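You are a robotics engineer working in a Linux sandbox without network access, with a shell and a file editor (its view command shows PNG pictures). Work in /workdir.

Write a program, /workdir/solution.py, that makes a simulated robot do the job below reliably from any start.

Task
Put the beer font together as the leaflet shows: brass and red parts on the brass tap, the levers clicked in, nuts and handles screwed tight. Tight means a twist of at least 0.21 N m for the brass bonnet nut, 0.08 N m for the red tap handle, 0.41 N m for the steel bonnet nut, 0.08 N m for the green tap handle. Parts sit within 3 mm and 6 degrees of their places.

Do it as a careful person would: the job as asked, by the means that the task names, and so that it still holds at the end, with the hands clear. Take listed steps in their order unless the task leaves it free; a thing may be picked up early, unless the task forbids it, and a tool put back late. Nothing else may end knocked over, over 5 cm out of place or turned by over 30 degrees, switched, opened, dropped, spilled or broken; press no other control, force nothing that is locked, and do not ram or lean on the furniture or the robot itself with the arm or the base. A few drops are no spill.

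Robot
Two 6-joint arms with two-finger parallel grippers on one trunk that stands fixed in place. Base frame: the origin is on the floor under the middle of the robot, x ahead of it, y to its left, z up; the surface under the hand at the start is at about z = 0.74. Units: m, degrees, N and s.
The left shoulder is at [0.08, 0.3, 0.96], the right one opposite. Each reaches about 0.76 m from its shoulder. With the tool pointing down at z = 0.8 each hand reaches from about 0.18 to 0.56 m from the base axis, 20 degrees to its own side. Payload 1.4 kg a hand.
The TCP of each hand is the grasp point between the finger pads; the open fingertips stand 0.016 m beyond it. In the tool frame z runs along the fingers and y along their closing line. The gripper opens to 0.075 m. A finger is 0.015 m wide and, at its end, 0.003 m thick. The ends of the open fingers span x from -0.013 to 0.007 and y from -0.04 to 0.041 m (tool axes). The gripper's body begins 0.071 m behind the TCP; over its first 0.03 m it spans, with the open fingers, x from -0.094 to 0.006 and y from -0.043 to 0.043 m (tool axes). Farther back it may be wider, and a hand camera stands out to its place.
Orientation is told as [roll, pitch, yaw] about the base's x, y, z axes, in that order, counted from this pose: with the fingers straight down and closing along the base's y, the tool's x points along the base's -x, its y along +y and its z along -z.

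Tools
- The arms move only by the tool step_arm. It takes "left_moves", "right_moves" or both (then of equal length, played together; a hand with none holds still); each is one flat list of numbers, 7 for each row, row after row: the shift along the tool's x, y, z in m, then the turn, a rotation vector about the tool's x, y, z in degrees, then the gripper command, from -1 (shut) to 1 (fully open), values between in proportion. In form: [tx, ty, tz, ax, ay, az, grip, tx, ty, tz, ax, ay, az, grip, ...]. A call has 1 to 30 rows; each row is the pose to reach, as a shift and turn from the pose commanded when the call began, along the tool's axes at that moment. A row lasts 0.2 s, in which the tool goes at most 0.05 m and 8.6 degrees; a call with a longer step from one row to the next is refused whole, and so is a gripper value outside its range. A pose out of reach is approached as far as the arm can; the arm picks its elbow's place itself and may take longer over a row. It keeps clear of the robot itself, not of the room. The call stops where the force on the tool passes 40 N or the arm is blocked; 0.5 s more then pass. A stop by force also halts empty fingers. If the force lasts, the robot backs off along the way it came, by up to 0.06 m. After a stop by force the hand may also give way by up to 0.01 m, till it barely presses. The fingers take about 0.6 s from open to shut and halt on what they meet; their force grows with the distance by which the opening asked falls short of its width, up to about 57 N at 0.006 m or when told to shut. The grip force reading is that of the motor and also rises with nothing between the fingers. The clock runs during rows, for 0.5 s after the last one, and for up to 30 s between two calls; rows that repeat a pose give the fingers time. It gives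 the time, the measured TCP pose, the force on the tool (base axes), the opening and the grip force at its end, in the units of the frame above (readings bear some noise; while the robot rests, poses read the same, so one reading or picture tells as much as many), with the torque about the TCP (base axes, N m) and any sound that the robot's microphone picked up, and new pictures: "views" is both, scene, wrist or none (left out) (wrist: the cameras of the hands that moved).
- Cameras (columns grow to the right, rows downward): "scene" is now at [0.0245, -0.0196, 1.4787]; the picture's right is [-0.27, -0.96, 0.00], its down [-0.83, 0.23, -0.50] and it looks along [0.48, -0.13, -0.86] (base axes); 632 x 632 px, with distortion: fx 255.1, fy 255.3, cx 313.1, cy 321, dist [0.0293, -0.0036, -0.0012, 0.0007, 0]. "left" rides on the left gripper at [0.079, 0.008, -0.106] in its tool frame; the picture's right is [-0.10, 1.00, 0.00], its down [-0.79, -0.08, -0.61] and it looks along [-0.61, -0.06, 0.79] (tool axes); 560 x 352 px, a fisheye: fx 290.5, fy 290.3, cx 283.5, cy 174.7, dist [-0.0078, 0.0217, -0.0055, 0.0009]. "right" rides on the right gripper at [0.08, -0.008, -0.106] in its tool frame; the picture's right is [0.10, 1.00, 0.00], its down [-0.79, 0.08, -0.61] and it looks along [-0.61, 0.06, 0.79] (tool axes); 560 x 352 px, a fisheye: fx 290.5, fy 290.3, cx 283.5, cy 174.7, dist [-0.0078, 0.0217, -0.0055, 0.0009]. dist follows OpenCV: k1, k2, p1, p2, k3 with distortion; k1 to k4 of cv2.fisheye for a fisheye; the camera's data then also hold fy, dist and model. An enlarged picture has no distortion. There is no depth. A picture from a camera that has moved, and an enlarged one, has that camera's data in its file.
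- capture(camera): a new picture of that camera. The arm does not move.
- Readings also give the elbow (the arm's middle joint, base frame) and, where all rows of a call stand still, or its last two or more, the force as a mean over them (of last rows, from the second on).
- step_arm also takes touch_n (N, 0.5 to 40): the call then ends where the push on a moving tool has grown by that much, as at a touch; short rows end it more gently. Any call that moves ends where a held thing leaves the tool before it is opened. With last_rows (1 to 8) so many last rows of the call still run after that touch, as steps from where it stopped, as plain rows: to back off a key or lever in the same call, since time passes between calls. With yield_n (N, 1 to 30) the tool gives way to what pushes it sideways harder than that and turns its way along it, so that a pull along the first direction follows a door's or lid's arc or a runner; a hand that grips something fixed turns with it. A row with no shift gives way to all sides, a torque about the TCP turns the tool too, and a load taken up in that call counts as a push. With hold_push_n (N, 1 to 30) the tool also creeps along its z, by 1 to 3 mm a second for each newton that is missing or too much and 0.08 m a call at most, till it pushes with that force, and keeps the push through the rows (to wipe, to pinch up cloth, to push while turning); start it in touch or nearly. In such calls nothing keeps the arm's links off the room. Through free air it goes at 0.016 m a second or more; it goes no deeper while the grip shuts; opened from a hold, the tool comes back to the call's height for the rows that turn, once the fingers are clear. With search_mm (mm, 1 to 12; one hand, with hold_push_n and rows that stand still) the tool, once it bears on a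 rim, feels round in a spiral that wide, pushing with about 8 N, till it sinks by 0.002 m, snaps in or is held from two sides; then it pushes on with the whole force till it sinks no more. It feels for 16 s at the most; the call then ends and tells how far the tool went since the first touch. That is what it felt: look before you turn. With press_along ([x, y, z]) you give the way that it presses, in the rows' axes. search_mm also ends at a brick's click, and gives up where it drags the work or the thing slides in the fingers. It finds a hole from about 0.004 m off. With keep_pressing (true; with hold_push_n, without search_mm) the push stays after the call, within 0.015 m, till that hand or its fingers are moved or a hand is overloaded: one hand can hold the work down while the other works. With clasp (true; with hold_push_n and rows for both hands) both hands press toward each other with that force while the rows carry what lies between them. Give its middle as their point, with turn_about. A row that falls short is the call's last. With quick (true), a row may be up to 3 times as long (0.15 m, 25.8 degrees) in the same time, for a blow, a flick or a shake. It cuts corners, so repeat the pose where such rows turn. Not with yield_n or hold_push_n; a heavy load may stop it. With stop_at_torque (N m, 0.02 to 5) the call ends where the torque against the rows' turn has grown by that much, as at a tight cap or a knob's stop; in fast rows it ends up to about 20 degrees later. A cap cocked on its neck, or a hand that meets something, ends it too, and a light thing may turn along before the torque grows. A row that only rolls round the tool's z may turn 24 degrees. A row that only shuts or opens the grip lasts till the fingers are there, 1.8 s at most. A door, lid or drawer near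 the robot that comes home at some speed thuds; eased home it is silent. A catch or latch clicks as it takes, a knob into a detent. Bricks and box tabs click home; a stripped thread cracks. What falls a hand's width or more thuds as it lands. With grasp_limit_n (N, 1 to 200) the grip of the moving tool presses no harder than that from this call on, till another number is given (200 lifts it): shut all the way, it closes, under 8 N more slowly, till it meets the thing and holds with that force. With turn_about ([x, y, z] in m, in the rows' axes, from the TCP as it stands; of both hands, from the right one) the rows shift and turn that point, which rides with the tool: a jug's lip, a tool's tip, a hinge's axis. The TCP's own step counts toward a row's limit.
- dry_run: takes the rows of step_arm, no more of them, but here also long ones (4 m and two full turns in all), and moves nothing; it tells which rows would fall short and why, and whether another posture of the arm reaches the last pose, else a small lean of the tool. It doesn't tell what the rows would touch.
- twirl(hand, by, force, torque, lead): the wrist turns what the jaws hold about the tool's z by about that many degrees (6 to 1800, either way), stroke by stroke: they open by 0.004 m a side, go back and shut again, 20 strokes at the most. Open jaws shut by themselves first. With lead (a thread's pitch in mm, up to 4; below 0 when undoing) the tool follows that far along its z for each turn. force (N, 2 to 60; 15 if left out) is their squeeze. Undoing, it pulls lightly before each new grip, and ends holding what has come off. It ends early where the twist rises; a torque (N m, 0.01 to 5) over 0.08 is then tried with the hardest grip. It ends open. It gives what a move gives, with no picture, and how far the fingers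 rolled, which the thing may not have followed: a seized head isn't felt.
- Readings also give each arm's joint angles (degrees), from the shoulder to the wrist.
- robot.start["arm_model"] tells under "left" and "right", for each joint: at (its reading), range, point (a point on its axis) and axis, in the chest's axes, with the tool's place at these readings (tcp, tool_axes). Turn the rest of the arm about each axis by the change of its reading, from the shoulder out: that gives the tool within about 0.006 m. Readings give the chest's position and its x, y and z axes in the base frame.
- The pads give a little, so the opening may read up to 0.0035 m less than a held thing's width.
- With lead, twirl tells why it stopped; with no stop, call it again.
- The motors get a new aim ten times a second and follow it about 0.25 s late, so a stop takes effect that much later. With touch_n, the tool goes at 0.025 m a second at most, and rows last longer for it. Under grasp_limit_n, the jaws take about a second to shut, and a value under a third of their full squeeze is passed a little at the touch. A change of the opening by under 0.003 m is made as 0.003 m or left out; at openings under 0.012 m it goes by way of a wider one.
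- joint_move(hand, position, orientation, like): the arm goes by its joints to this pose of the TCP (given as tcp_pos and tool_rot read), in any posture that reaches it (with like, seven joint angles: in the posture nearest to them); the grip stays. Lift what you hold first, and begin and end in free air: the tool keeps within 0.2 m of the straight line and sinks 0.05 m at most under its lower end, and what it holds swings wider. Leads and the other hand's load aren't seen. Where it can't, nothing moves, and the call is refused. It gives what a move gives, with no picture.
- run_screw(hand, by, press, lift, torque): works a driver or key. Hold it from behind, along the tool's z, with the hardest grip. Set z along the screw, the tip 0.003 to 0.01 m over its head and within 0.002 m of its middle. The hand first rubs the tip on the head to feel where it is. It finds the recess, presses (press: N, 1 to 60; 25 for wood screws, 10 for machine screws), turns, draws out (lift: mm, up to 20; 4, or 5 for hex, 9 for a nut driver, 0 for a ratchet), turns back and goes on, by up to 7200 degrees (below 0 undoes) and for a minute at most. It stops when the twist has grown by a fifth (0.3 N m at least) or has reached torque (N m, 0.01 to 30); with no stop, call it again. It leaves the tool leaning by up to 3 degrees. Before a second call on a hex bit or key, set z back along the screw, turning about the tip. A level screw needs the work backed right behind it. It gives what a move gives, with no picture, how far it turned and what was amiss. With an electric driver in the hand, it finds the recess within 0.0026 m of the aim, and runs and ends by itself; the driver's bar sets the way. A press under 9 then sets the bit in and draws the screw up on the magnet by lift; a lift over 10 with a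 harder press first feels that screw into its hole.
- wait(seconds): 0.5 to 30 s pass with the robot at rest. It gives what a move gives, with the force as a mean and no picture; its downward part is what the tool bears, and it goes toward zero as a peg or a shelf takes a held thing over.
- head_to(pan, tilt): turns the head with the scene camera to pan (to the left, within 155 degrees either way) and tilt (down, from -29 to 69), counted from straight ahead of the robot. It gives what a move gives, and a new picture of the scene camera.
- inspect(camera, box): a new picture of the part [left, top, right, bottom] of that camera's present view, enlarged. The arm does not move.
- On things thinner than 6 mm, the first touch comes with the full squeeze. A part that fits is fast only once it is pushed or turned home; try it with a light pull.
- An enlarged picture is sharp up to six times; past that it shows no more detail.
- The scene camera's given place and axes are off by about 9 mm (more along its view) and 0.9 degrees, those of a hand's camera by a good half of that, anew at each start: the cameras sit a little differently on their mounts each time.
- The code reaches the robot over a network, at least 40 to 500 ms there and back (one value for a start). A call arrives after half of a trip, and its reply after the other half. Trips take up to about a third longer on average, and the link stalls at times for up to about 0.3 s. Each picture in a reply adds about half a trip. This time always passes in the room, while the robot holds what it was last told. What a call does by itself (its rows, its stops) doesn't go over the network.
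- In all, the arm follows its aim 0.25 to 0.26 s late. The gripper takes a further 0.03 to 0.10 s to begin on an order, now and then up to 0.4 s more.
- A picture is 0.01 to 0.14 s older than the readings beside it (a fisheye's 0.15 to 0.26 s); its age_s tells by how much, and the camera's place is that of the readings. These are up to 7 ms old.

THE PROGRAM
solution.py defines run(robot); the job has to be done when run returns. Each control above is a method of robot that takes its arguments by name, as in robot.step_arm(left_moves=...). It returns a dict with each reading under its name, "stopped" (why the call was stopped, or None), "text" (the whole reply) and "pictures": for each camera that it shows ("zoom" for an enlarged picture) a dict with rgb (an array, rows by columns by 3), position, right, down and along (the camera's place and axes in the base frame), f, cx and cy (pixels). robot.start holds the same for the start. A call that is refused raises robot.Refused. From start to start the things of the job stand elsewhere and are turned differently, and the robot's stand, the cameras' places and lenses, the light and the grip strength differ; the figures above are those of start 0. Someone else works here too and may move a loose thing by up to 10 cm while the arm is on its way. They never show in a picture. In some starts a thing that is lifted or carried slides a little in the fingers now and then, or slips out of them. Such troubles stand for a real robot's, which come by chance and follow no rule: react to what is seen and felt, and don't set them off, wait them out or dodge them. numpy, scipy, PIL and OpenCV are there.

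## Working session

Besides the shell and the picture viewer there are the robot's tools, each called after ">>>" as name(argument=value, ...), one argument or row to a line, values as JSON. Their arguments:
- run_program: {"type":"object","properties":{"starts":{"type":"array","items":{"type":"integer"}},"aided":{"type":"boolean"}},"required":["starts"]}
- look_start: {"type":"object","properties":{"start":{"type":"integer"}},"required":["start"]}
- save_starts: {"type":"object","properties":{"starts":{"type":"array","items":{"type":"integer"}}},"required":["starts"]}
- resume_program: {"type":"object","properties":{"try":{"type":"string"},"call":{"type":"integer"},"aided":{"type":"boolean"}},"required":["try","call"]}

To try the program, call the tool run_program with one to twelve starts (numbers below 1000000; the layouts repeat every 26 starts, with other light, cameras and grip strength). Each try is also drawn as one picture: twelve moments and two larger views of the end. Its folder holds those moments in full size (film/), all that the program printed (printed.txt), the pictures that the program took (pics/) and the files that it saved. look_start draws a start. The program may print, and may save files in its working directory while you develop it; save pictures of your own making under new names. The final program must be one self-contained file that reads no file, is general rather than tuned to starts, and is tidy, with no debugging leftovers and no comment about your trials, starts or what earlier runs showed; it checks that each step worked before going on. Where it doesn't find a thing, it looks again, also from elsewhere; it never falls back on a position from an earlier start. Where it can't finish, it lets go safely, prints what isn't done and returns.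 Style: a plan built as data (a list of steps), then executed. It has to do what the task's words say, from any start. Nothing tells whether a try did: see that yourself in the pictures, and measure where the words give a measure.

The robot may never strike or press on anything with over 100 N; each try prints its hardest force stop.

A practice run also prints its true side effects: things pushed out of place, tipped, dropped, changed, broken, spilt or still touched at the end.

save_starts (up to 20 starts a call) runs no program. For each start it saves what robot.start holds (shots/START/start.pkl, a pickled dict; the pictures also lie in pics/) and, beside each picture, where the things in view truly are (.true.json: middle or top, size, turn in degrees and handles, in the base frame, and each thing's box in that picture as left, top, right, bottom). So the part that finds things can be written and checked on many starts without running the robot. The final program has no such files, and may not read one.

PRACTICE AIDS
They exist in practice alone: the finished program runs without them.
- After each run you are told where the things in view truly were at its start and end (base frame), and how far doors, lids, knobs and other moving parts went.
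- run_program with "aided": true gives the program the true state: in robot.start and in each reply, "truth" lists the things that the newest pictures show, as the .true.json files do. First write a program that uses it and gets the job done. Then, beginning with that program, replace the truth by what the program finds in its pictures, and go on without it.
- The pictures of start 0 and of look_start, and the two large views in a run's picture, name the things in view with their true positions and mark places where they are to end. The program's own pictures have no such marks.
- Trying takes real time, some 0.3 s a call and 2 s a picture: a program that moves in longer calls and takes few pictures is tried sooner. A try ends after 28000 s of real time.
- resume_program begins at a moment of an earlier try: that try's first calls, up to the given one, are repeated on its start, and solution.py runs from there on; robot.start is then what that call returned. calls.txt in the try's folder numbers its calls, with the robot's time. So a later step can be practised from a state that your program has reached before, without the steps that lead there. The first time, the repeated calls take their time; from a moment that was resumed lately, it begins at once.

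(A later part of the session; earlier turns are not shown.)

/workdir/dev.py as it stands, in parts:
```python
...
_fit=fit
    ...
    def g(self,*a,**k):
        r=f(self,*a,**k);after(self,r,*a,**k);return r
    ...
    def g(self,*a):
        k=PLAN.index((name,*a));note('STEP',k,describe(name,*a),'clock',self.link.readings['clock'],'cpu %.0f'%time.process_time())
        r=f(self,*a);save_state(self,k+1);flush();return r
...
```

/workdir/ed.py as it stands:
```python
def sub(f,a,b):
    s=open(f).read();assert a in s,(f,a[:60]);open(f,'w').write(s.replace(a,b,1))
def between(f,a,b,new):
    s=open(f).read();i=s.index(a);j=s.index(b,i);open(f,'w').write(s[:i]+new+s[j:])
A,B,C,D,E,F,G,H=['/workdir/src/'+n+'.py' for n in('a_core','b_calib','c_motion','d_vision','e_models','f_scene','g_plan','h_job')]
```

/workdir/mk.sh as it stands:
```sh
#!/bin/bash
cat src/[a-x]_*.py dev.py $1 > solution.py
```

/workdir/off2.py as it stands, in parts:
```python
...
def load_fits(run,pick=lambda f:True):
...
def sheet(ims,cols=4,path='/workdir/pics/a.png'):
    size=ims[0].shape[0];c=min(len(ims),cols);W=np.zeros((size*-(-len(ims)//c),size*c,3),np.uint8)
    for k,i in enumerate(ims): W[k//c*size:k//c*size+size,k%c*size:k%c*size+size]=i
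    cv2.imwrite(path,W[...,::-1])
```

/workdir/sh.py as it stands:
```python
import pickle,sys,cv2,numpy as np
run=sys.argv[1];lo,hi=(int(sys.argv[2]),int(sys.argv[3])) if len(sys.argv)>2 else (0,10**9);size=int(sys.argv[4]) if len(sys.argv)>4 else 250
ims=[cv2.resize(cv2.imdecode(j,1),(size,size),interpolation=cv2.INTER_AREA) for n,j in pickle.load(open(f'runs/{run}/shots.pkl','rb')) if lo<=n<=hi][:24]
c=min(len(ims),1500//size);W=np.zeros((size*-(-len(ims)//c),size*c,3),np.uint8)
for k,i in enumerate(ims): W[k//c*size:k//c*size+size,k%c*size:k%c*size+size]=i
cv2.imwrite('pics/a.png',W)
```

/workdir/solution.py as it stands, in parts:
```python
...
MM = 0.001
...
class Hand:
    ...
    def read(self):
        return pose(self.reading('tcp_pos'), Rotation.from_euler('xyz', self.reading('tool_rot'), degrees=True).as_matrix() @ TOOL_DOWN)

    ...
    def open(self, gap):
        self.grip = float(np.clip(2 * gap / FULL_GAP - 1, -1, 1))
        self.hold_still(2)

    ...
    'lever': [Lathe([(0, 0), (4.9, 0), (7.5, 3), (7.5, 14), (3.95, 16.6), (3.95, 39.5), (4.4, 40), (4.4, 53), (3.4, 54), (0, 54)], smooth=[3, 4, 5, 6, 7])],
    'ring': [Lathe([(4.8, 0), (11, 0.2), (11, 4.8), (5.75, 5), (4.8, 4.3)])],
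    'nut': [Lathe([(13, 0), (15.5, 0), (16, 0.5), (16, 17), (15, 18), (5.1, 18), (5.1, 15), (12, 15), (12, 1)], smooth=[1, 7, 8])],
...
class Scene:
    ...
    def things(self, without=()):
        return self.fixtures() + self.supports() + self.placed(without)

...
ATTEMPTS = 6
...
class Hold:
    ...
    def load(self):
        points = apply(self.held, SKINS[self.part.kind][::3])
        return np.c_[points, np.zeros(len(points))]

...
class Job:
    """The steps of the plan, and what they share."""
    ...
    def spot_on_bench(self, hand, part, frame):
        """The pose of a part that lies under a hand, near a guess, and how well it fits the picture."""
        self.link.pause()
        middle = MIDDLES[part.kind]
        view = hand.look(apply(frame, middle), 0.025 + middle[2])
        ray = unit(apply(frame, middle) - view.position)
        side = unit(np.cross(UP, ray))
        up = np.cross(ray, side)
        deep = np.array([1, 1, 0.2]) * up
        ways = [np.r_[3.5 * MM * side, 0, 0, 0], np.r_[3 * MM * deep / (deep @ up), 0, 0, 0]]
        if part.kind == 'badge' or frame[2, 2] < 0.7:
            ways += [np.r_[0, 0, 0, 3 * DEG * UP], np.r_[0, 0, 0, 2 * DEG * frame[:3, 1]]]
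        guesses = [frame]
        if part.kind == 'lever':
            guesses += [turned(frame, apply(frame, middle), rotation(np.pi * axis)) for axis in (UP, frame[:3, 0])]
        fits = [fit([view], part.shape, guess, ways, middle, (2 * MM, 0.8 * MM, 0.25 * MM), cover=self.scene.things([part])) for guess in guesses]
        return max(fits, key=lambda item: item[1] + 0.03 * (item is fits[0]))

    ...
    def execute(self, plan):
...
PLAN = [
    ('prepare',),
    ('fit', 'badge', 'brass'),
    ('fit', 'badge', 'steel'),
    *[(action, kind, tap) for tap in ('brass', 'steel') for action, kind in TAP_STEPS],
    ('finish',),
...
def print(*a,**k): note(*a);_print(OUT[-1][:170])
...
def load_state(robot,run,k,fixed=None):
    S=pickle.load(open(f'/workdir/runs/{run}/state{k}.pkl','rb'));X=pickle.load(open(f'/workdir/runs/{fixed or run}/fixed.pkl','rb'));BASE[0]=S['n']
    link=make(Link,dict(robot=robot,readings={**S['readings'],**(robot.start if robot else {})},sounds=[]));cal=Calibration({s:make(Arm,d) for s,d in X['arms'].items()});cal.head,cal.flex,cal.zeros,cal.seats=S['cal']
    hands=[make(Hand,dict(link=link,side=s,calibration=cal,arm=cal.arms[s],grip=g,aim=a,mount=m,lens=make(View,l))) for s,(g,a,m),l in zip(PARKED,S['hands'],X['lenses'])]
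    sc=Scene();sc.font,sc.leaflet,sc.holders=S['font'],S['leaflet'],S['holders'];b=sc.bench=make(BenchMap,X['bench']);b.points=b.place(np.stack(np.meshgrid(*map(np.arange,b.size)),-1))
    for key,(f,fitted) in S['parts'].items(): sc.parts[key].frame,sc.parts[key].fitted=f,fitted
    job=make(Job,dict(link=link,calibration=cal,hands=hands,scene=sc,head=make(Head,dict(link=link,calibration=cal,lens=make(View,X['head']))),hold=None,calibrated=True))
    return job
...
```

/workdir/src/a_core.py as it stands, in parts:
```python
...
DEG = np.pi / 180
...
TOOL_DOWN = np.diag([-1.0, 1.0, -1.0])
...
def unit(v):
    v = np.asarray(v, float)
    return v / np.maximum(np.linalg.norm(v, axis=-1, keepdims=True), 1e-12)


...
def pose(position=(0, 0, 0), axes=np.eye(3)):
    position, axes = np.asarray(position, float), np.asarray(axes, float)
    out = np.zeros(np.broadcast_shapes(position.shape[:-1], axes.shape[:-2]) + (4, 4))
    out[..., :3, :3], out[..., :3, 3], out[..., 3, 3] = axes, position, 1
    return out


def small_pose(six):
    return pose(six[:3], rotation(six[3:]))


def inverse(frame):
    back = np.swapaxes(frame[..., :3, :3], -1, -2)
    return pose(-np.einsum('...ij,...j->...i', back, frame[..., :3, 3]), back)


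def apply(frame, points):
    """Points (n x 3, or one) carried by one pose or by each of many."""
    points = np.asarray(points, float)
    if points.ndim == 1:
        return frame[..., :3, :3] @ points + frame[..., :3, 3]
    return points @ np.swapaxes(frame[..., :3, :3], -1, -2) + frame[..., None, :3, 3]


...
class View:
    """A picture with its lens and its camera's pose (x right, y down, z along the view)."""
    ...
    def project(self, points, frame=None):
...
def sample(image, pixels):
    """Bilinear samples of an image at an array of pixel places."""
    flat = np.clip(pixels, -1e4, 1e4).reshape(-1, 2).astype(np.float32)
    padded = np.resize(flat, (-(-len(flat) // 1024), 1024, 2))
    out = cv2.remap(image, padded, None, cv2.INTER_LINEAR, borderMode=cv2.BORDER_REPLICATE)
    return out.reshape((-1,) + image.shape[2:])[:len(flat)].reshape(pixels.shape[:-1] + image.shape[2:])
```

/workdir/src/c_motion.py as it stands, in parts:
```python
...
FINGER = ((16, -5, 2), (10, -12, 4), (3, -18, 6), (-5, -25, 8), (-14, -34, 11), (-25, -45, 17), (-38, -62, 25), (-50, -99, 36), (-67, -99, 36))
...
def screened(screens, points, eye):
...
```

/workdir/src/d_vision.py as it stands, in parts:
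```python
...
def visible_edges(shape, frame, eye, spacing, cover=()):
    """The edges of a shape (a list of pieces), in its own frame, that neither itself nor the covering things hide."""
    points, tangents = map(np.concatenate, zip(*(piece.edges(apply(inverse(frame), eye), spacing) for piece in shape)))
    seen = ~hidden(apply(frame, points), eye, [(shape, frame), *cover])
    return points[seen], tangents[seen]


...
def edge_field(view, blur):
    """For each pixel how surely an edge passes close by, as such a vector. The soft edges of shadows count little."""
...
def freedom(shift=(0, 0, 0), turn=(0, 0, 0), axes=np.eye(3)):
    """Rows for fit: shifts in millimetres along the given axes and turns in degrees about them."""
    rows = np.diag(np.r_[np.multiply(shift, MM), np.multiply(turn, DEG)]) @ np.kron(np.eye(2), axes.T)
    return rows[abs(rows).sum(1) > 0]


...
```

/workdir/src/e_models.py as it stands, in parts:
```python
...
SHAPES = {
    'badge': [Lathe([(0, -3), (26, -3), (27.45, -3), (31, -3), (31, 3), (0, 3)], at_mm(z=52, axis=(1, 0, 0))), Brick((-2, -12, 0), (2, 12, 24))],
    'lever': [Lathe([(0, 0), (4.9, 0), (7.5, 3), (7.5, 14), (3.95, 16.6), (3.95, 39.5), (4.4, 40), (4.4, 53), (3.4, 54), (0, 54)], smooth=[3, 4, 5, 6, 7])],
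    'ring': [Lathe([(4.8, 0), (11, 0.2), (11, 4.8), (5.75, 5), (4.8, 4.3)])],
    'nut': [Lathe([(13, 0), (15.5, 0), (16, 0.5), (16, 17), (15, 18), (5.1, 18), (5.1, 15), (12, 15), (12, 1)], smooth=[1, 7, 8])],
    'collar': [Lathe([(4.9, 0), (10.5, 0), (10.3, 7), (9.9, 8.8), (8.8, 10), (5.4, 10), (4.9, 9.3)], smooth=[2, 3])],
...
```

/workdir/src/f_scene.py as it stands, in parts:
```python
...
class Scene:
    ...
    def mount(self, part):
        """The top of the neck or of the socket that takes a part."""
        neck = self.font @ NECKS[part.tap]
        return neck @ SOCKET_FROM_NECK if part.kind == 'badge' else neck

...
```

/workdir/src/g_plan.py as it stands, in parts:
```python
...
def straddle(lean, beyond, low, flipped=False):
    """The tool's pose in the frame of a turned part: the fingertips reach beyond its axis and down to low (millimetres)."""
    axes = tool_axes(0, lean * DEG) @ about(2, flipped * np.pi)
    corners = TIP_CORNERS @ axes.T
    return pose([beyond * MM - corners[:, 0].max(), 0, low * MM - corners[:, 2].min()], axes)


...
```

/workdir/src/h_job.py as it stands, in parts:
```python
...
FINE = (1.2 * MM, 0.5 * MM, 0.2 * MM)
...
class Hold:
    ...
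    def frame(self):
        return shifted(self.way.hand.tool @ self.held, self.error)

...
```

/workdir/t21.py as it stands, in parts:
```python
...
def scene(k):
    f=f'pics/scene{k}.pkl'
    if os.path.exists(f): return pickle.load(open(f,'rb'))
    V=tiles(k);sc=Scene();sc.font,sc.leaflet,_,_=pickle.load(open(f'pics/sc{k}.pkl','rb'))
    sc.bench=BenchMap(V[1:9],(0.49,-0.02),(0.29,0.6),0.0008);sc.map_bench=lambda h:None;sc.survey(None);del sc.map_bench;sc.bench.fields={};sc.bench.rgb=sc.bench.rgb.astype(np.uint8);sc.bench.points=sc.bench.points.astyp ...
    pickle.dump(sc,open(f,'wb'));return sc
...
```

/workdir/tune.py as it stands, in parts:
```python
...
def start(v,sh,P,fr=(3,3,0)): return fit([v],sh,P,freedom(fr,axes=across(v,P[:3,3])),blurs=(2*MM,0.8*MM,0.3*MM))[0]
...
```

View /workdir/pics/a.png

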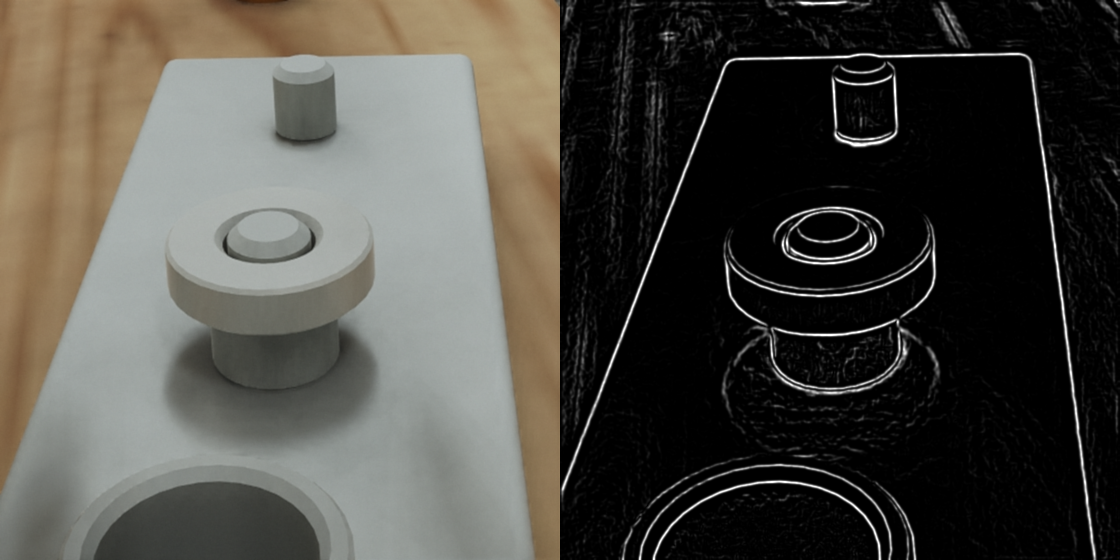

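```bash
cd /workdir && cat /tmp/o1 /tmp/o2 | sed 's/np.float64//g' | grep -o "scol.*" | tr -d '()' | tr '\n' ';'; cat > /tmp/e.py <<'E'
exec(open('/workdir/ed.py').read())
sub(E,"[(4.8, 0), (11, 0.2), (11, 4.8), (5.75, 5), (4.8, 4.3)]","[(4.8, 0), (11, 0.3), (11, 4.4), (10.4, 5), (5.75, 5), (4.8, 4.2)]")
sub(H,"middle, (2 * MM, 0.8 * MM, 0.25 * MM), cover=self.scene.things([part]))","middle, (1.4 * MM, 0.6 * MM, 0.25 * MM), cover=self.scene.things([part]), pull=0.008)")
E
python3 /tmp/e.py; cat > go.sh <<'E'
#!/bin/bash
# go.sh RUN K FIXED [END] : build a resume experiment, print the call number
cat > e12.py <<X
def main(robot):
    global ATTEMPTS
    ${STRICT-ATTEMPTS=1;Job.recover=lambda s:None}
    load_state(robot,'$1',$2,'$3').execute(PLAN[$2:$4])
X
./mk.sh e12.py; python3 -c "import ast,pickle;ast.parse(open('solution.py').read());print('call',pickle.load(open('runs/$1/state$2.pkl','rb'))['n'])"
E
chmod +x go.sh; cat > nt.sh <<'E'
#!/bin/bash
# nt.sh RUN [lo hi] : notes without the small stuff
grep -v "fit register\|fit look_at\|fit observe\|settle miss" runs/$1/notes.txt | awk -v lo=${2:-0} -v hi=${3:-99999} '{n=substr($1,2)+0} n>=lo&&n<=hi' | sed 's/  */ /g;s/\[ /[/g;s/ \]/]/g' | cut -c1-${W:-150}
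E
chmod +x nt.sh; ./go.sh 031_start0 4 029_start0
```

```text
scol:0[0.79/0.31] bhan:0[0.95] shan:0[0.68/0.6];scol:0[0.75/0.26] bhan:0[0.75/0.72] shan:1[0.87/0.42];scol:0[0.81/0.39] bhan:0[0.95] shan:0[0.74/0.6];scol:0[0.75/0.28] bhan:1[0.83/0.4] shan:0[0.79];scol:0[0.77/0.39] bhan:0[0.68/0.47] shan:1[0.8];scol:0[0.68/0.37] bhan:1[0.9] shan:0[0.77/0.57];scol:0[0.67/0.44] bhan:18[0.68/0.41] shan:1[0.77/0.32];scol:0[0.8/0.35] bhan:0[0.77] shan:0[0.84];scol:0[0.77/0.38] bhan:0[0.67] shan:0[0.75/0.64];scol:0[0.76/0.31] bhan:1[0.82/0.33] shan:0[0.89];scol:0[0.82/0.36] bhan:0[0.8] shan:0[0.7];scol:0[0.84/0.47] bhan:0[0.93/0.28] shan:1[0.73/0.67];call 259
```

>>> resume_program(
  try="031_start0",
  call=259,
  aided=true,
)

```text
start 0: the program ran to its end; ended at 471 s after 161 calls; force stops 0; side effects: bf brass ring is still touched; picture: runs/032_start0/film.png
truly, at the start (base frame, m): white bearing ring middle [0.328, 0.184, 0.767], turned 79.0 degrees; brass collar middle [0.313, 0.025, 0.745], turned 40.0 degrees; red beer badge middle [0.432, 0.171, 0.797], turned -86.0 degrees; white bearing ring middle [0.42, -0.368, 0.767], turned 93.0 degrees; steel collar middle [0.272, -0.469, 0.745], turned -36.0 degrees; green beer badge middle [0.509, -0.449, 0.797], turned -93.0 degrees; brass tap lever middle [0.538, 0.062, 0.746], turned 10.0 degrees; brass bonnet nut middle [0.346, 0.3, 0.749], turned -43.0 degrees; red tap handle middle [0.535, 0.22, 0.752], turned 13.0 degrees; steel tap lever middle [0.326, -0.475, 0.746], turned -112.0 degrees; steel bonnet nut middle [0.305, -0.027, 0.749], turned -13.0 degrees; green tap handle middle [0.355, -0.199, 0.752], turned -176.0 degrees; steel parts holder middle [0.42, -0.373, 0.757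], turned -87.0 degrees; red badge holder middle [0.43, 0.2, 0.755], turned -86.0 degrees; brass parts holder middle [0.327, 0.179, 0.757], turned -101.0 degrees; green badge holder middle [0.511, -0.419, 0.755], turned -93.0 degrees
truly, at the end (base frame, m): white bearing ring middle [0.481, -0.034, 1.015], turned 144.0 degrees; brass collar middle [0.313, 0.025, 0.745], turned 40.0 degrees; red beer badge middle [0.56, -0.028, 1.017], turned -90.0 degrees; white bearing ring middle [0.42, -0.368, 0.767], turned 93.0 degrees; steel collar middle [0.272, -0.469, 0.745], turned -36.0 degrees; green beer badge middle [0.564, -0.152, 1.017], turned -90.0 degrees; brass tap lever middle [0.478, -0.028, 0.985], turned 93.0 degrees; brass bonnet nut middle [0.346, 0.3, 0.749], turned -43.0 degrees; red tap handle middle [0.535, 0.22, 0.752], turned 13.0 degrees; steel tap lever middle [0.326, -0.475, 0.746], turned -112.0 degrees; steel bonnet nut middle [0.305, -0.027, 0.749], turned -13.0 degrees; green tap handle middle [0.355, -0.199, 0.752], turned -176.0 degrees; steel parts holder middle [0.42, -0.373, 0.757], turned -87.0 degrees; red badge holder middle [0.43, 0.2, 0.755], turned -86.0 degrees; brass parts holder middle [0.328, 0.179, 0.757], turned -101.0 degrees; green badge holder middle [0.511, -0.419, 0.755], turned -93.0 degrees
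[420] fit the brass tap's ring: it does not go on
[420] Not done: fit the brass tap's ring; fit the brass nut; screw the brass nut; fit the brass collar; fit the red handle; screw the red handle; fit the steel lever; fit
```

```bash
cd /workdir && ./nt.sh 032_start0; python3 sh.py 032_start0 0 9999 250
```

```text
[259] STEP 4 fit the brass tap's ring clock 319.4 cpu 0
[259] way brass tap's ring left tap m 0.70 w 21 at [331.1 188.3 767.5] take head -90 lean 40 side 0 leave head -20 lean 40 side 0
[263] fit spot_on_bench 0.49 d [0.3 -0.9 0.3] r [0. 0. 0.] 0.2s
[267] squeeze 20 gap 20.4 F [-1.8 0.9 0.1] head -90 lean 40 side -0
[272] spotter head 60 lean 90 side 0
[275] seen [-2.7 -0.9 51.3] tilt [15. -6.9] err [0.5 -2.1 -0.2] F [1.2 -0.7 0.1] gap 20.4 true [0.476, -0.028, 1.029] yaw 146.0 tilt 1
[284] seen [1.6 -1.4 41.5] tilt [-0.3 -0.4] err [2. -2.9 1.8] F [-0.4 0.7 -0.7] gap 20.4 true [0.48, -0.028, 1.019] yaw 147.0 tilt 17
[291] seen [-1.7 -1.5 38.3] tilt [-1.3 1.4] err [0.6 -4.4 1.] F [0.3 -0.7 0.] gap 20.4 true [0.477, -0.028, 1.015] yaw 147.0 tilt 17
[298] seen [-0.1 0.6 37.8] tilt [1.4 -2.8] err [-3.9 -2.6 2.] F [-0.4 0.3 0.7] gap 20.4 true [0.479, -0.026, 1.015] yaw 147.0 tilt 15
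[305] seen [2. -0.1 41.6] tilt [0.1 -0.7] err [-3.4 -2.8 3.3] F [-0.8 1.7 -0.8] gap 20.4 true [0.48, -0.027, 1.018] yaw 148.0 tilt 17
[309] seen [5.3 1.1 36.6] tilt [4.7 2.7] err [-5.5 -1.9 4.3] F [0. 0.4 3.3] gap 20.6 true [0.483, -0.028, 1.014] yaw 147.0 tilt 4
[313] seen [7.2 2.2 37.3] tilt [4.4 2.4] err [-5.9 -1.4 4.8] F [0. 0.9 4.] gap 20.6 true [0.484, -0.028, 1.014] yaw 147.0 tilt 6
[320] seen [1.2 3.3 36.6] tilt [2.1 -0.1] err [-4.7 0.2 3.8] F [0.9 -0.6 0.5] gap 20.6 true [0.477, -0.028, 1.013] yaw 146.0 tilt 2
[327] seen [-1.4 -2.8 40.1] tilt [-0.3 0.6] err [-5.6 -1.1 3.5] F [0. 0.5 -0.6] gap 20.6 true [0.474, -0.033, 1.017] yaw 145.0 tilt 1
[334] seen [0.4 1.3 37.8] tilt [-1.9 -1.5] err [-6.6 -1.6 3.1] F [0.2 -0.4 -0.9] gap 20.6 true [0.477, -0.03, 1.014] yaw 146.0 tilt 2
[340] seen [0.6 1.3 40.2] tilt [-1.3 1.1] err [-7. -0.1 3.9] F [-1.4 1.2 -0.8] gap 20.6 true [0.477, -0.03, 1.016] yaw 145.0 tilt 1
[344] seen [3.1 3.1 37.3] tilt [-0.1 1.5] err [-6.9 -0.5 5.2] F [-3. 3.2 5.1] gap 20.6 true [0.479, -0.029, 1.013] yaw 146.0 tilt 0
[348] seen [3.9 3.7 36.4] tilt [0.9 1.5] err [-6. 0.1 4.8] F [-3. 1.3 4.5] gap 20.6 true [0.479, -0.028, 1.013] yaw 146.0 tilt 1
[355] seen [2.2 4.5 38.6] tilt [-4.5 -1.1] err [-4. 2.1 3.5] F [1.4 2. -0.5] gap 20.6 true [0.477, -0.03, 1.014] yaw 147.0 tilt 2
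[362] seen [-1.1 -4.3 38.8] tilt [-0. 0.7] err [-5.4 -1.4 3.2] F [0.1 -0.4 -0.3] gap 20.6 true [0.473, -0.037, 1.015] yaw 145.0 tilt 5
[369] seen [-1. -0.9 39.3] tilt [0.6 0.5] err [-5.5 -0.8 3.4] F [-0.3 0.4 -0.4] gap 20.6 true [0.474, -0.033, 1.016] yaw 145.0 tilt 5
[376] seen [-0.7 -0.3 38.7] tilt [-0.2 -0.6] err [-5.9 -1.5 3.3] F [1. -0.8 1.5] gap 20.6 true [0.475, -0.032, 1.015] yaw 146.0 tilt 5
[380] seen [2.3 -2.4 38.3] tilt [-0. 0.9] err [-6. -1.9 4.5] F [1. -0.6 1.3] gap 20.6 true [0.478, -0.034, 1.015] yaw 146.0 tilt 3
[384] seen [4.1 -3.8 38.2] tilt [0.2 -0.9] err [-5.4 -1.2 4.2] F [1. -0.7 1.] gap 20.6 true [0.48, -0.035, 1.014] yaw 145.0 tilt 3
[391] seen [-2.3 -0.1 38.2] tilt [0.8 1.3] err [-4.5 -2.2 3.8] F [0.1 0.3 -0.4] gap 20.6 true [0.474, -0.031, 1.015] yaw 145.0 tilt 2
[398] seen [1.1 2.6 36.8] tilt [1.4 -0.8] err [-3. -0.9 3.] F [0.2 0. -0.9] gap 20.6 true [0.477, -0.028, 1.014] yaw 145.0 tilt 3
[405] seen [-1. -0.8 40.2] tilt [-3.9 -0.4] err [-3.9 -0.6 2.8] F [-0.1 0.2 -0.6] gap 20.6 true [0.475, -0.031, 1.017] yaw 145.0 tilt 2
[412] seen [-1.4 -1.7 39.8] tilt [2.8 -1.3] err [-4.9 -0.4 3.5] F [-0.8 -0.2 -0.9] gap 20.6 true [0.476, -0.032, 1.017] yaw 144.0 tilt 5
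[416] seen [2. -3.5 38.] tilt [1.4 -0.5] err [-4.8 -0.4 4.3] F [-0.4 -0.1 2.6] gap 20.6 true [0.479, -0.034, 1.015] yaw 144.0 tilt 3
[420] seen [4.4 -3.1 38.1] tilt [1. 0.4] err [-4.8 -1. 4.2] F [0.4 -0.7 2.7] gap 20.6 true [0.481, -0.034, 1.015] yaw 144.0 tilt 3
[420] fit the brass tap's ring: it does not go on
[420] Not done: fit the brass tap's ring; fit the brass nut; screw the brass nut; fit the brass collar; fit the red handle; screw the red handle; fit 
[420] END clock None cpu 16
```

View /workdir/pics/a.png

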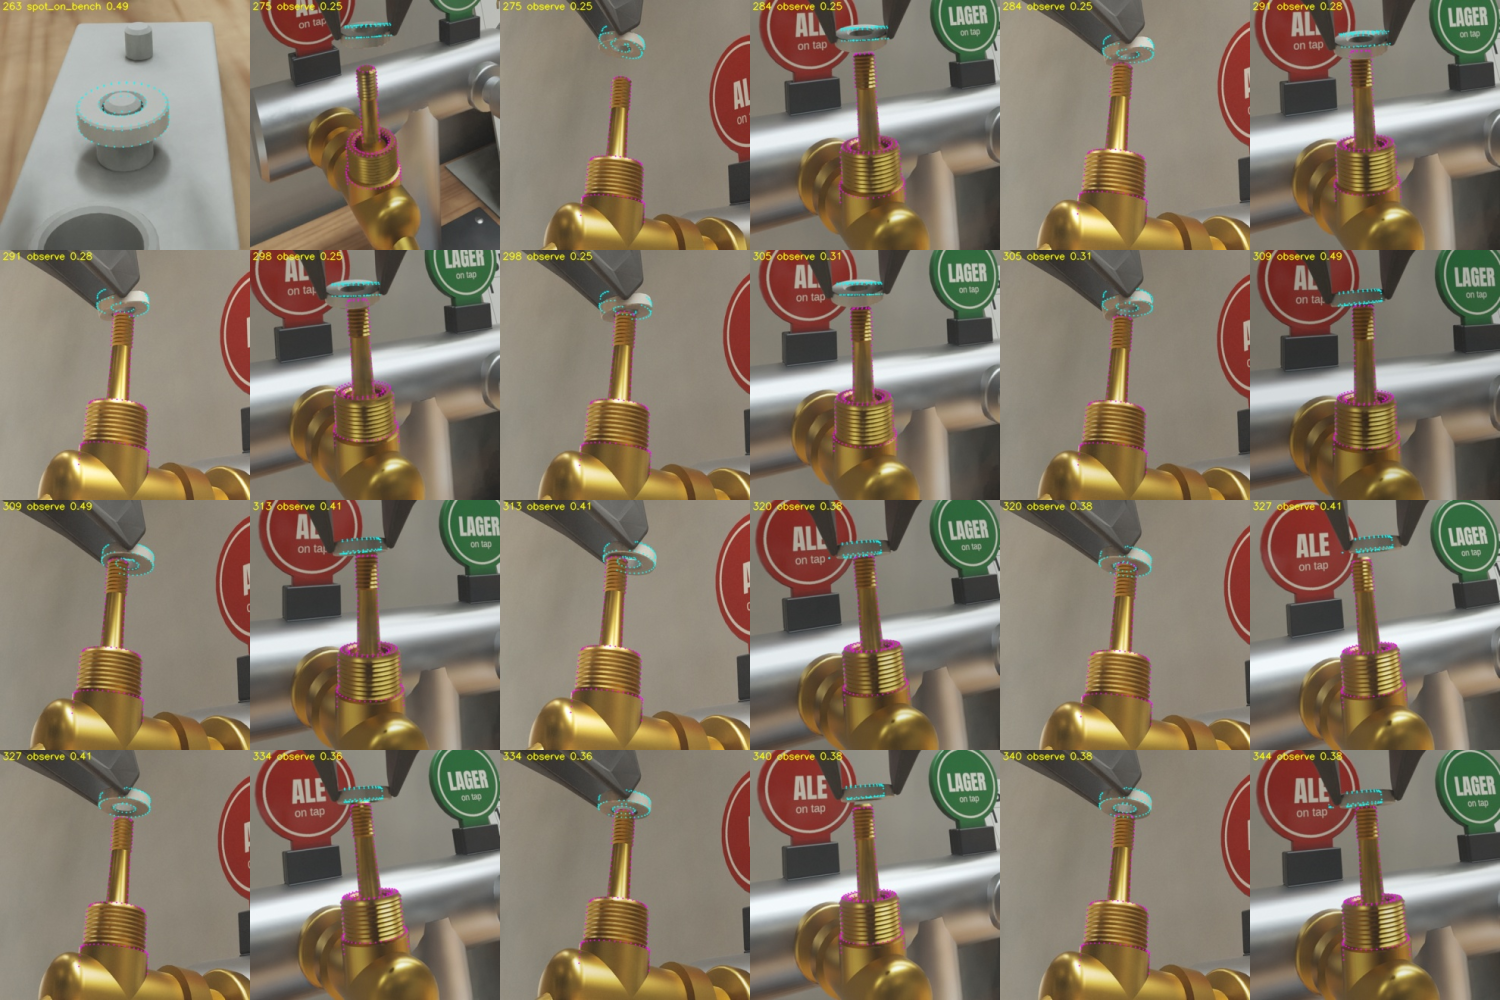

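```bash
cd /workdir && cat > t33.py <<'E'
exec(open('off2.py').read())
F=load_fits('032_start0',lambda f:f['n'] in(275,376) and f['who']=='observe' and len(f['views'])==2)
ims=[]
for f in F:
    for v in f['views']:
        c=v.project(f['P'][:3,3]).astype(int);M=np.array([[2.2,0,180-2.2*c[0]],[0,2.2,180-2.2*c[1]]])
        fl=(lambda i:i[::-1,::-1]) if v.frame[2,1]>0 else (lambda i:i)
        e=np.dstack([np.uint8(255*np.linalg.norm(edge_field(v,0.7),axis=-1))]*3)
        e=cv2.warpAffine(e,M,(360,360));p,t=visible_edges(f['shape'],f['P'],v.position,1*MM);p=apply(f['P'],p)
        for u,s in zip(v.project(p),screened(v.screens,p,v.position)): cv2.circle(e,tuple((M@np.r_[u,1]).astype(int)),1,(255,0,0) if s else (0,255,255),-1)
        ims+=[fl(cv2.warpAffine(v.rgb,M,(360,360))),fl(e)]
sheet(ims,4)
E
python3 t33.py; grep "^\[275\]" runs/032_start0/notes.txt | cut -c1-120
```

```text
[275]     fit look_at_hold 0.23 d [ 0.2 -0.   0.3] r [-0.1 -0.2 -0. ] 0.1s
[275]     fit look_at_hold 0.36 d [1.6 0.1 2.1] r [ 6.3 14.9 -1.4] 0.1s
[275]     fit register 0.58 d [ 0.6  1.6 -0.2] r [0. 0. 0.] 0.1s
[275]     fit register 0.50 d [-0.5  1.8 -5.2] r [0. 0. 0.] 0.1s
[275]     fit observe 0.11 d [ 1.1 -0.5 -0.4] r [0. 0. 0.] 0.1s
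[275]     fit observe 0.25 d [ 0.3 -1.  -0.1] r [-0.1 -0.   0. ] 0.1s
[275]   seen [-2.7 -0.9 51.3] tilt [15.  -6.9] err [ 0.5 -2.1 -0.2] F [ 1.2 -0.7  0.1] gap 20.4 true [0.476, -0.028, 1.0
```

View /workdir/pics/a.png

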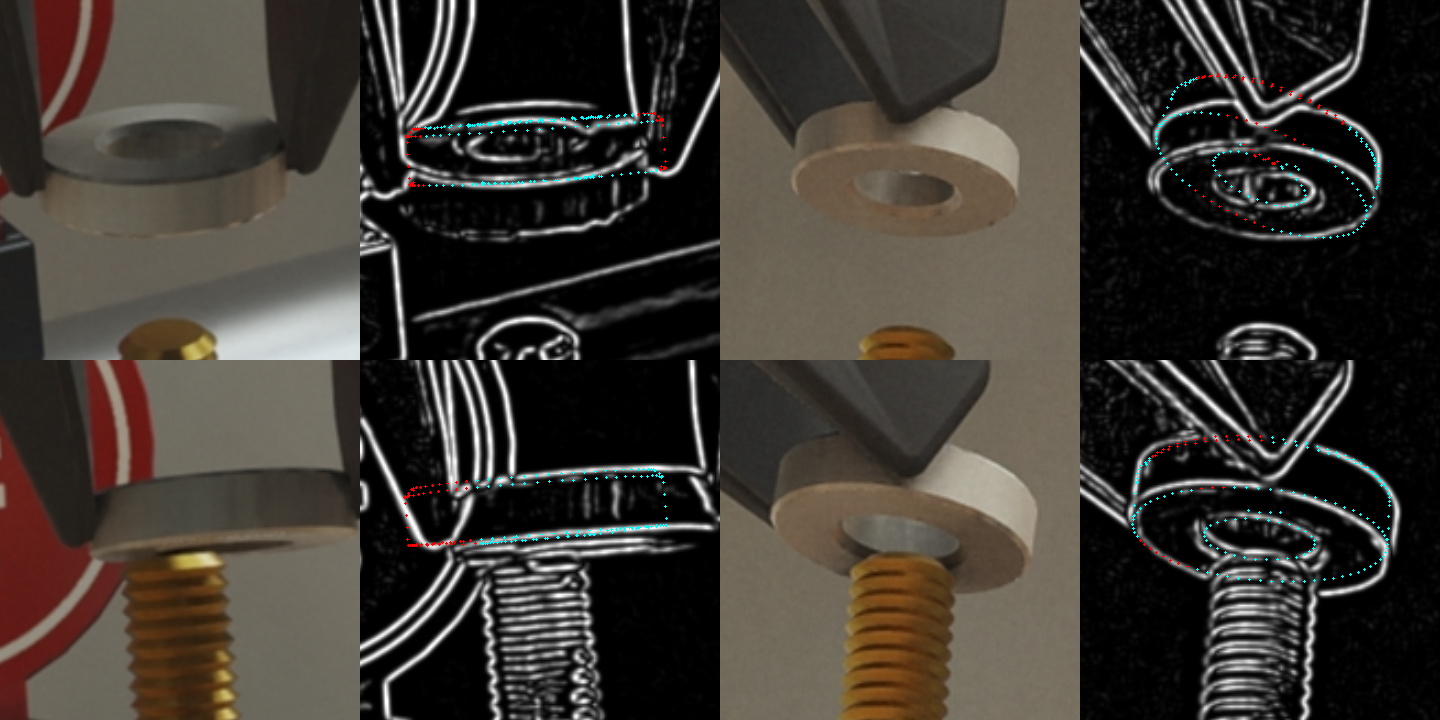

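```bash
cd /workdir && cat > t34.py <<'E'
exec(open('off2.py').read())
job=load_state(None,'031_start0',4,'029_start0');h=job.hands[0]
F=load_fits('032_start0',lambda f:f['n'] in(275,) and f['who']=='observe' and len(f['views'])==2)
f=F[0];own,side=f['views'];tool=own.frame@inverse(h.mount@small_pose(job.calibration.seats['left']));print(job.calibration.seats['left']*np.r_[[1000]*3,[1/DEG]*3],h.mount[:3,3]*1000)
P=pose(f['P'][:3,3]-[0,0,0.002]);P,s=_fit([own,side],SHAPES['ring'],P,freedom((2,2,2),(2,2,0)),blurs=FINE);print(s,(inverse(tool)@P)[:3,3]*1000,inverse(straddle(40,7,-4))[:3,3]*1000,P[:2,2]/DEG)
ims=[]
for v in f['views']:
    c=v.project(P[:3,3]).astype(int);M=np.array([[3,0,350-3*c[0]],[0,3,250-3*c[1]]],float)
    im=cv2.warpAffine((255*(v.rgb/255)**0.6).astype(np.uint8),M,(700,700));pr=lambda p:tuple((M@np.r_[v.project(p),1]).astype(int))
    p,t=visible_edges(SHAPES['ring'],P,v.position,1*MM)
    for u in apply(P,p): cv2.circle(im,pr(u),1,(0,255,255),-1)
    for w in(1,-1):
        pts=[(7,w*10.6,z) for z,b,t in FINGER[:5]][::-1]+[(b,w*10.6,z) for z,b,t in FINGER[:5]]
        cv2.polylines(im,[np.array([pr(apply(tool,np.array(x)*MM)) for x in pts])],False,(255,255,0),1)
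    ims.append(im[::-1,::-1])
sheet(ims,2)
E
python3 t34.py
```

```text
[ 0.7  0.7 -7.9 -0.1 -0.  -0. ] [  78.7    8.  -106.5]
0.35648640956894295 [ 5.4  0.7 15.1] [ 2.7 -0.  14.3] [0.5 0.2]
```

View /workdir/pics/a.png

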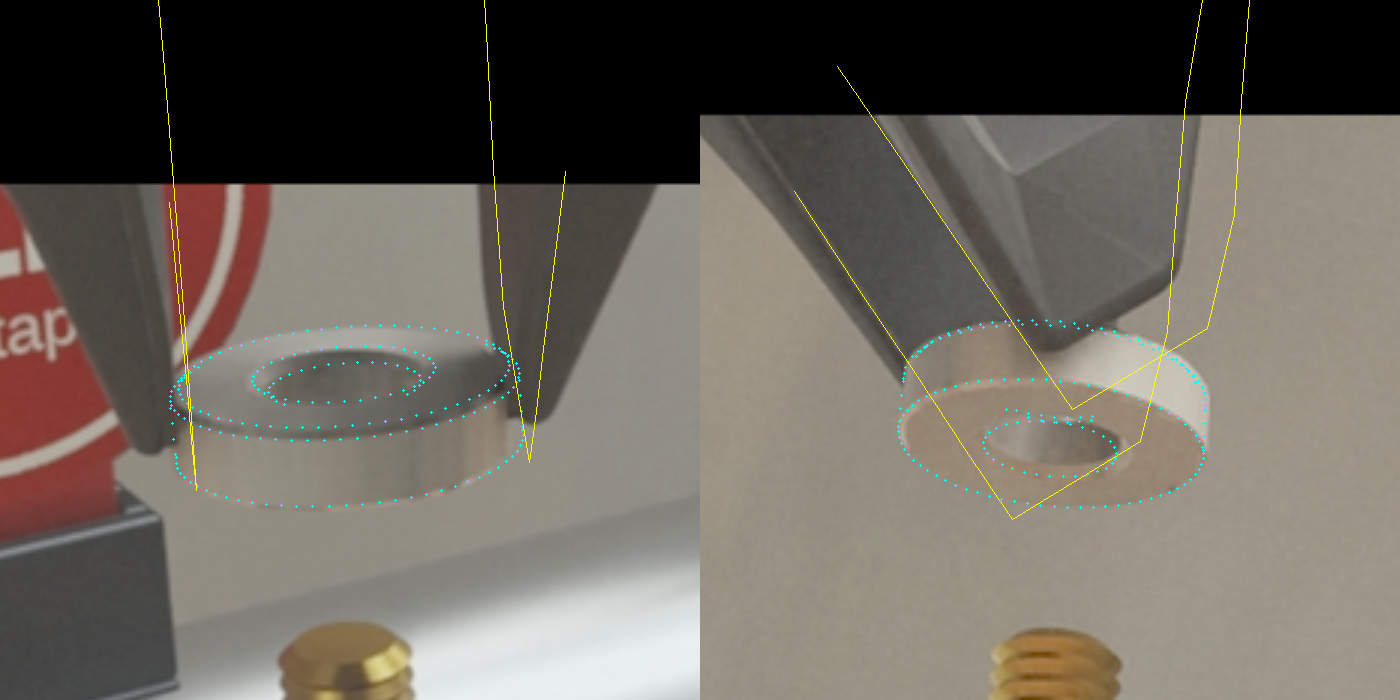

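```bash
cd /workdir && ls shots | tr '\n' ' '; sed -n 1,26p src/a_core.py; sed -n 1,16p src/b_calib.py; cat > t35.py <<'E'
exec(open('off2.py').read())
ims=[]
for k in sorted(os.listdir('shots'))[:3]:
    S=pickle.load(open(f'shots/{k}/start.pkl','rb'))
    for side in('left','right'):
        v=View(S['pictures'][side]);read=pose(S[side+'_tcp_pos'],Rotation.from_euler('xyz',S[side+'_tool_rot'],degrees=True).as_matrix()@TOOL_DOWN)
        v.frame=inverse(read)@v.told;g=S[side+'_finger_gap']*500;print(k,side,v.frame[:3,3]*1000,v.frame[:3,2]*100,g)
        for w in(1,-1):
            c=v.project(np.array([3,w*g,6])*MM);M=np.array([[5,0,180-5*c[0]],[0,5,180-5*c[1]]],float)
            im=cv2.warpAffine((255*(v.rgb/255)**0.5).astype(np.uint8),M,(360,360),flags=cv2.INTER_CUBIC);pr=lambda p:tuple((M@np.r_[v.project(np.array(p)*MM),1]).astype(int))
            pts=[(7,w*g,z) for z,b,t in FINGER[:6]][::-1]+[(b,w*g,z) for z,b,t in FINGER[:6]]
            cv2.polylines(im,[np.array([pr(x) for x in pts])],False,(255,255,0),1)
            cv2.polylines(im,[np.array([pr((7,w*(g+t),z)) for z,b,t in FINGER[:6]])],False,(0,255,255),1)
            ims.append(im[::-1,::-1])
sheet(ims,4)
E
python3 t35.py
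```

```text
0 1 10 11 12 13 14 15 2 3 4 5 6 7 8 9 """Assemble a two-tap beer font with two arms.

The robot maps the bench with its head camera, calibrates both arms against that map, and then works
through PLAN. Lengths are in metres and angles in radians unless a name says otherwise. A pose is a
4 x 4 matrix in the base frame.
"""
import contextlib
import itertools
from dataclasses import dataclass

import cv2
import numpy as np
from scipy import ndimage
from scipy.optimize import least_squares
from scipy.spatial import ConvexHull
from scipy.spatial.distance import cdist
from scipy.spatial.transform import Rotation

MM = 0.001
DEG = np.pi / 180
TABLE = 0.74
UP = np.array([0.0, 0.0, 1.0])
TOOL_DOWN = np.diag([-1.0, 1.0, -1.0])
FULL_GAP = 0.075




# ---------------------------------------------------------------------------------------------- calibration

CAMERA_SLACK = np.array([3 * MM, 3 * MM, 5 * MM, 0.3 * DEG, 0.3 * DEG, 0.3 * DEG])
HEAD_SLACK = 1.8 * CAMERA_SLACK
JOINT_SLACK = 3 * DEG
FLEX = np.array([0, 0.005, 0.02, 0.13, 0.12, 0])
FLEX_SLACK = np.array([1e-6, 0.01, 0.025, 0.05, 0.05, 1e-6])
GEAR_PLAY = np.radians([0.1, 0.08, 0.06, 0.1, 0.25, 0.15])


class BenchMap(View):
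    """The head camera's pictures laid flat on the bench, as if taken straight down: x grows upward, y to the left."""

    def __init__(self, views, middle, half, step):
0 left [  78.7    8.  -106.5] [-60.9  -5.9  79.1] 37.449999999999996
0 right [  79.8   -8.2 -106.6] [-61.    6.1  79. ] 37.449999999999996
1 left [  78.4    8.1 -106.1] [-60.8  -5.9  79.1] 37.5
1 right [  79.7   -8.8 -106.8] [-60.9   6.   79.1] 37.5
10 left [  80.3    6.8 -106. ] [-61.1  -6.   79. ] 37.5
10 right [  79.8   -7.3 -106.8] [-61.   6.  79.] 37.5
```

View /workdir/pics/a.png

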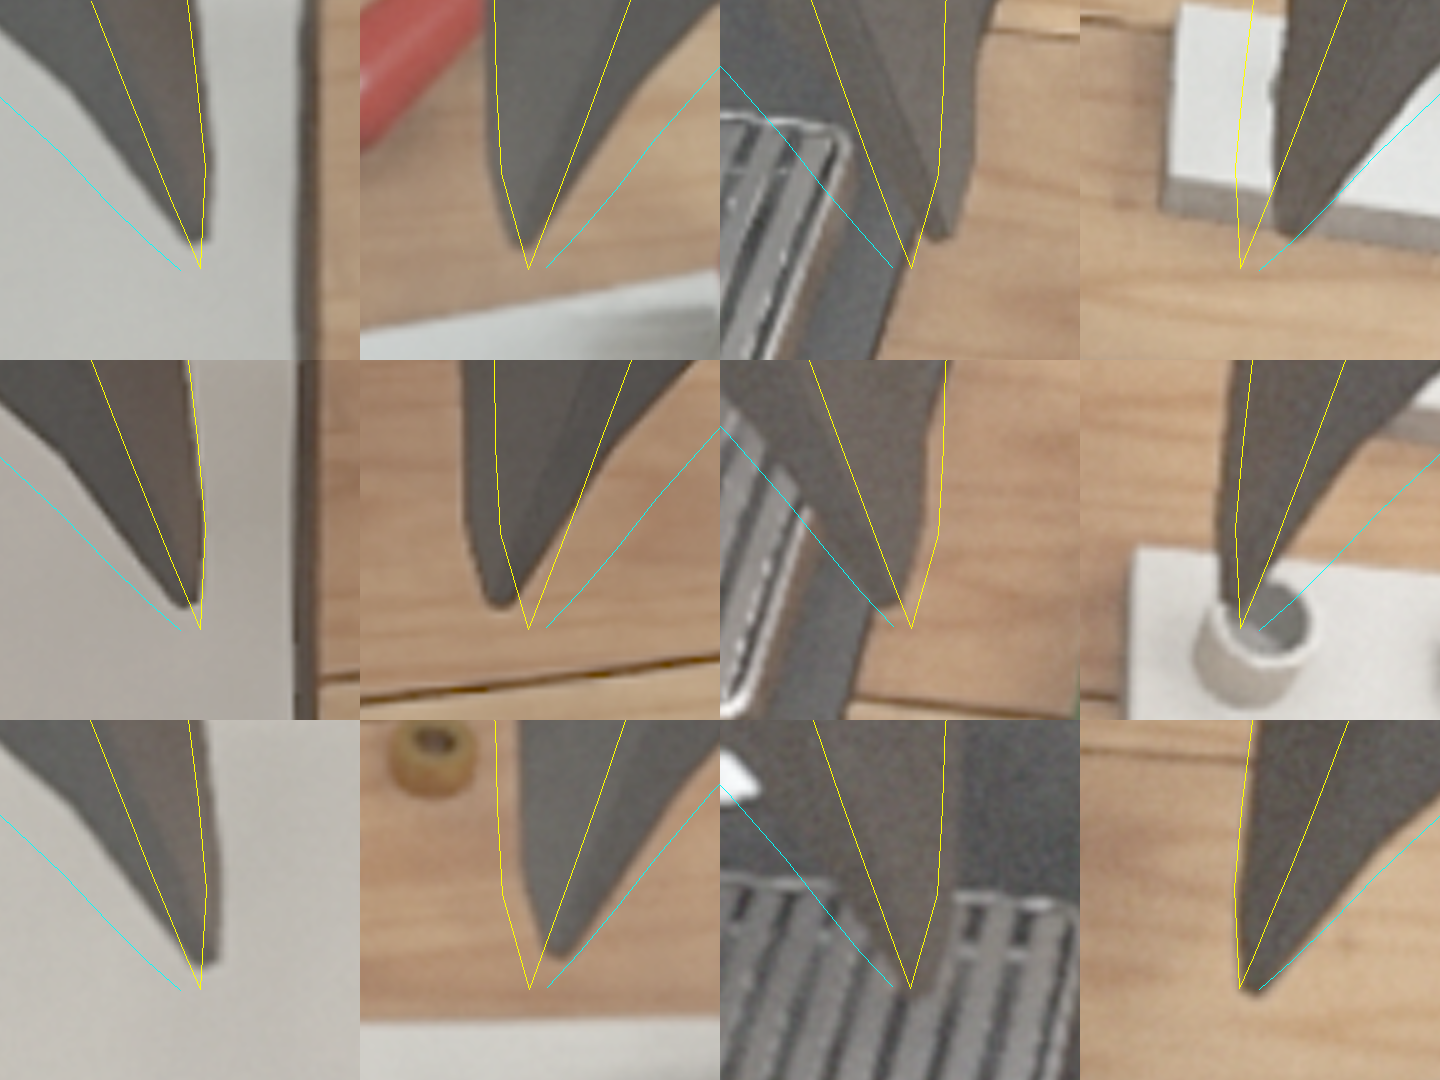

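```bash
cd /workdir && cat > t36.py <<'E'
exec(open('off2.py').read())
V=[]
for k in range(16):
    S=pickle.load(open(f'shots/{k}/start.pkl','rb'))
    for side in('left','right'):
        v=View(S['pictures'][side]);read=pose(S[side+'_tcp_pos'],Rotation.from_euler('xyz',S[side+'_tool_rot'],degrees=True).as_matrix()@TOOL_DOWN)
        v.frame=inverse(read)@v.told;v.g=S[side+'_finger_gap']*500;V.append(v)
        v.L=cv2.GaussianBlur(np.log(v.rgb.astype(np.float32)+12).mean(-1),(0,0),0.7)
P0=np.array([(-18,0,3),(-5,0,16),(6,0,15),(6,2.5,15),(6,5.5,0.5),(6,10,-10)],float)
def pts(P,v,t):
    o=[];T=[]
    for w in(1,-1):
        Q=P*[1,w,1]+[0,w*v.g,0]
        for a,b,n in zip(Q,Q[1:],(8,5,1,10,6)):
            s=np.linspace(.2,.8,n) if n>1 else np.array([.5]);o.append(a+s[:,None]*(b-a));T.append(np.tile(unit(b-a)*w,(n,1)))
    o=(np.concatenate(o)+t)*MM;T=np.concatenate(T);u=v.project(o);d=unit(v.project(o+T*1e-4)-u);return u,np.c_[d[:,1],-d[:,0]]
def prof(v,u,n,r):
    s=np.arange(-r,r+.01,.25);f=lambda q:sample(v.L[...,None],q)[...,0] if sample(v.L[...,None],q).ndim==3 else sample(v.L[...,None],q)
    q=u[:,None]+s[None,:,None]*n[:,None];return s,f(q+.5*n[:,None])-f(q-.5*n[:,None])
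u,n=pts(P0,V[0],0);sg=np.sign(((u-u[:30].mean(0))*n)[:30].sum())
T=[]
for v in V:
    R=v.frame[:3,:3];best=(-9,)
    for a,b,c in itertools.product(np.arange(-8,8.1,1),np.arange(-8,8.1,1),(-8,-4,0,4,8)):
        t=R@[a,b,c];u,n=pts(P0,v,t);s,g=prof(v,u,sg*n,.25);sc=np.tanh(g[:,1]*8).mean()
        if sc>best[0]:best=sc,t
    T.append(best[1]);v.sc=best[0]
T=np.array(T);P=P0.copy();ok=[k for k,v in enumerate(V) if v.sc>0.4];print(len(ok))
free=np.ones((6,3),bool);free[:3,1]=False
for r in(3,2,1.5,1):
    M=[]
    for k in ok:
        u,n=pts(P,V[k],T[k]);s,g=prof(V[k],u,sg*n,r);j=g.argmax(1);M.append((u+s[j][:,None]*sg*n,n,g.max(1)>0.06))
    def res(x):
        Q=P0.copy();Q[free]+=x[:free.sum()];t=x[free.sum():].reshape(-1,3)
        return np.concatenate([((pts(Q,V[k],tk)[0]-m)*n).sum(1)*w/0.3 for k,tk,(m,n,w) in zip(ok,t,M)]+[x[:free.sum()]/2,t.ravel()/30,t.mean(0)/0.3])
    f=least_squares(res,np.r_[(P-P0)[free],T[ok].ravel()],loss='soft_l1',max_nfev=8);P=P0.copy();P[free]+=f.x[:free.sum()];T[ok]=f.x[free.sum():].reshape(-1,3)
    print(r,np.median(abs(f.fun))*.3,P.tolist().__len__(),np.round(P,1).tolist())
C=np.array([V[k].frame[:3,:3].T@T[k] for k in ok]);print(C.mean(0),C.std(0),C[:2])
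E
python3 t36.py
```

```text
32
3 0.1743857101726081 6 [[-17.2, 0.0, 2.2], [-4.9, 0.0, 16.0], [6.2, 0.0, 16.2], [7.0, 2.1, 14.2], [7.2, 4.9, -2.1], [6.8, 6.1, -10.0]]
2 0.14803487580314106 6 [[-17.2, 0.0, 2.2], [-4.6, 0.0, 16.3], [6.2, 0.0, 16.1], [6.7, 2.2, 14.6], [7.3, 4.7, -2.0], [6.5, 6.8, -10.7]]
1.5 0.16250567868721644 6 [[-17.2, 0.0, 2.2], [-4.7, 0.0, 16.3], [6.8, 0.0, 16.1], [6.5, 2.5, 13.7], [7.1, 4.5, 0.1], [7.2, 6.3, -10.6]]
1 0.17689289359189544 6 [[-17.2, 0.0, 2.2], [-4.8, 0.0, 16.3], [7.4, 0.0, 16.0], [6.5, 2.6, 13.3], [6.9, 4.6, 0.2], [7.0, 6.4, -10.3]]
[-0.9 -0.1 -0.1] [3.  3.4 5. ] [[ 0.2  0.9  5.3]
 [-4.   1.8  0.9]]
```

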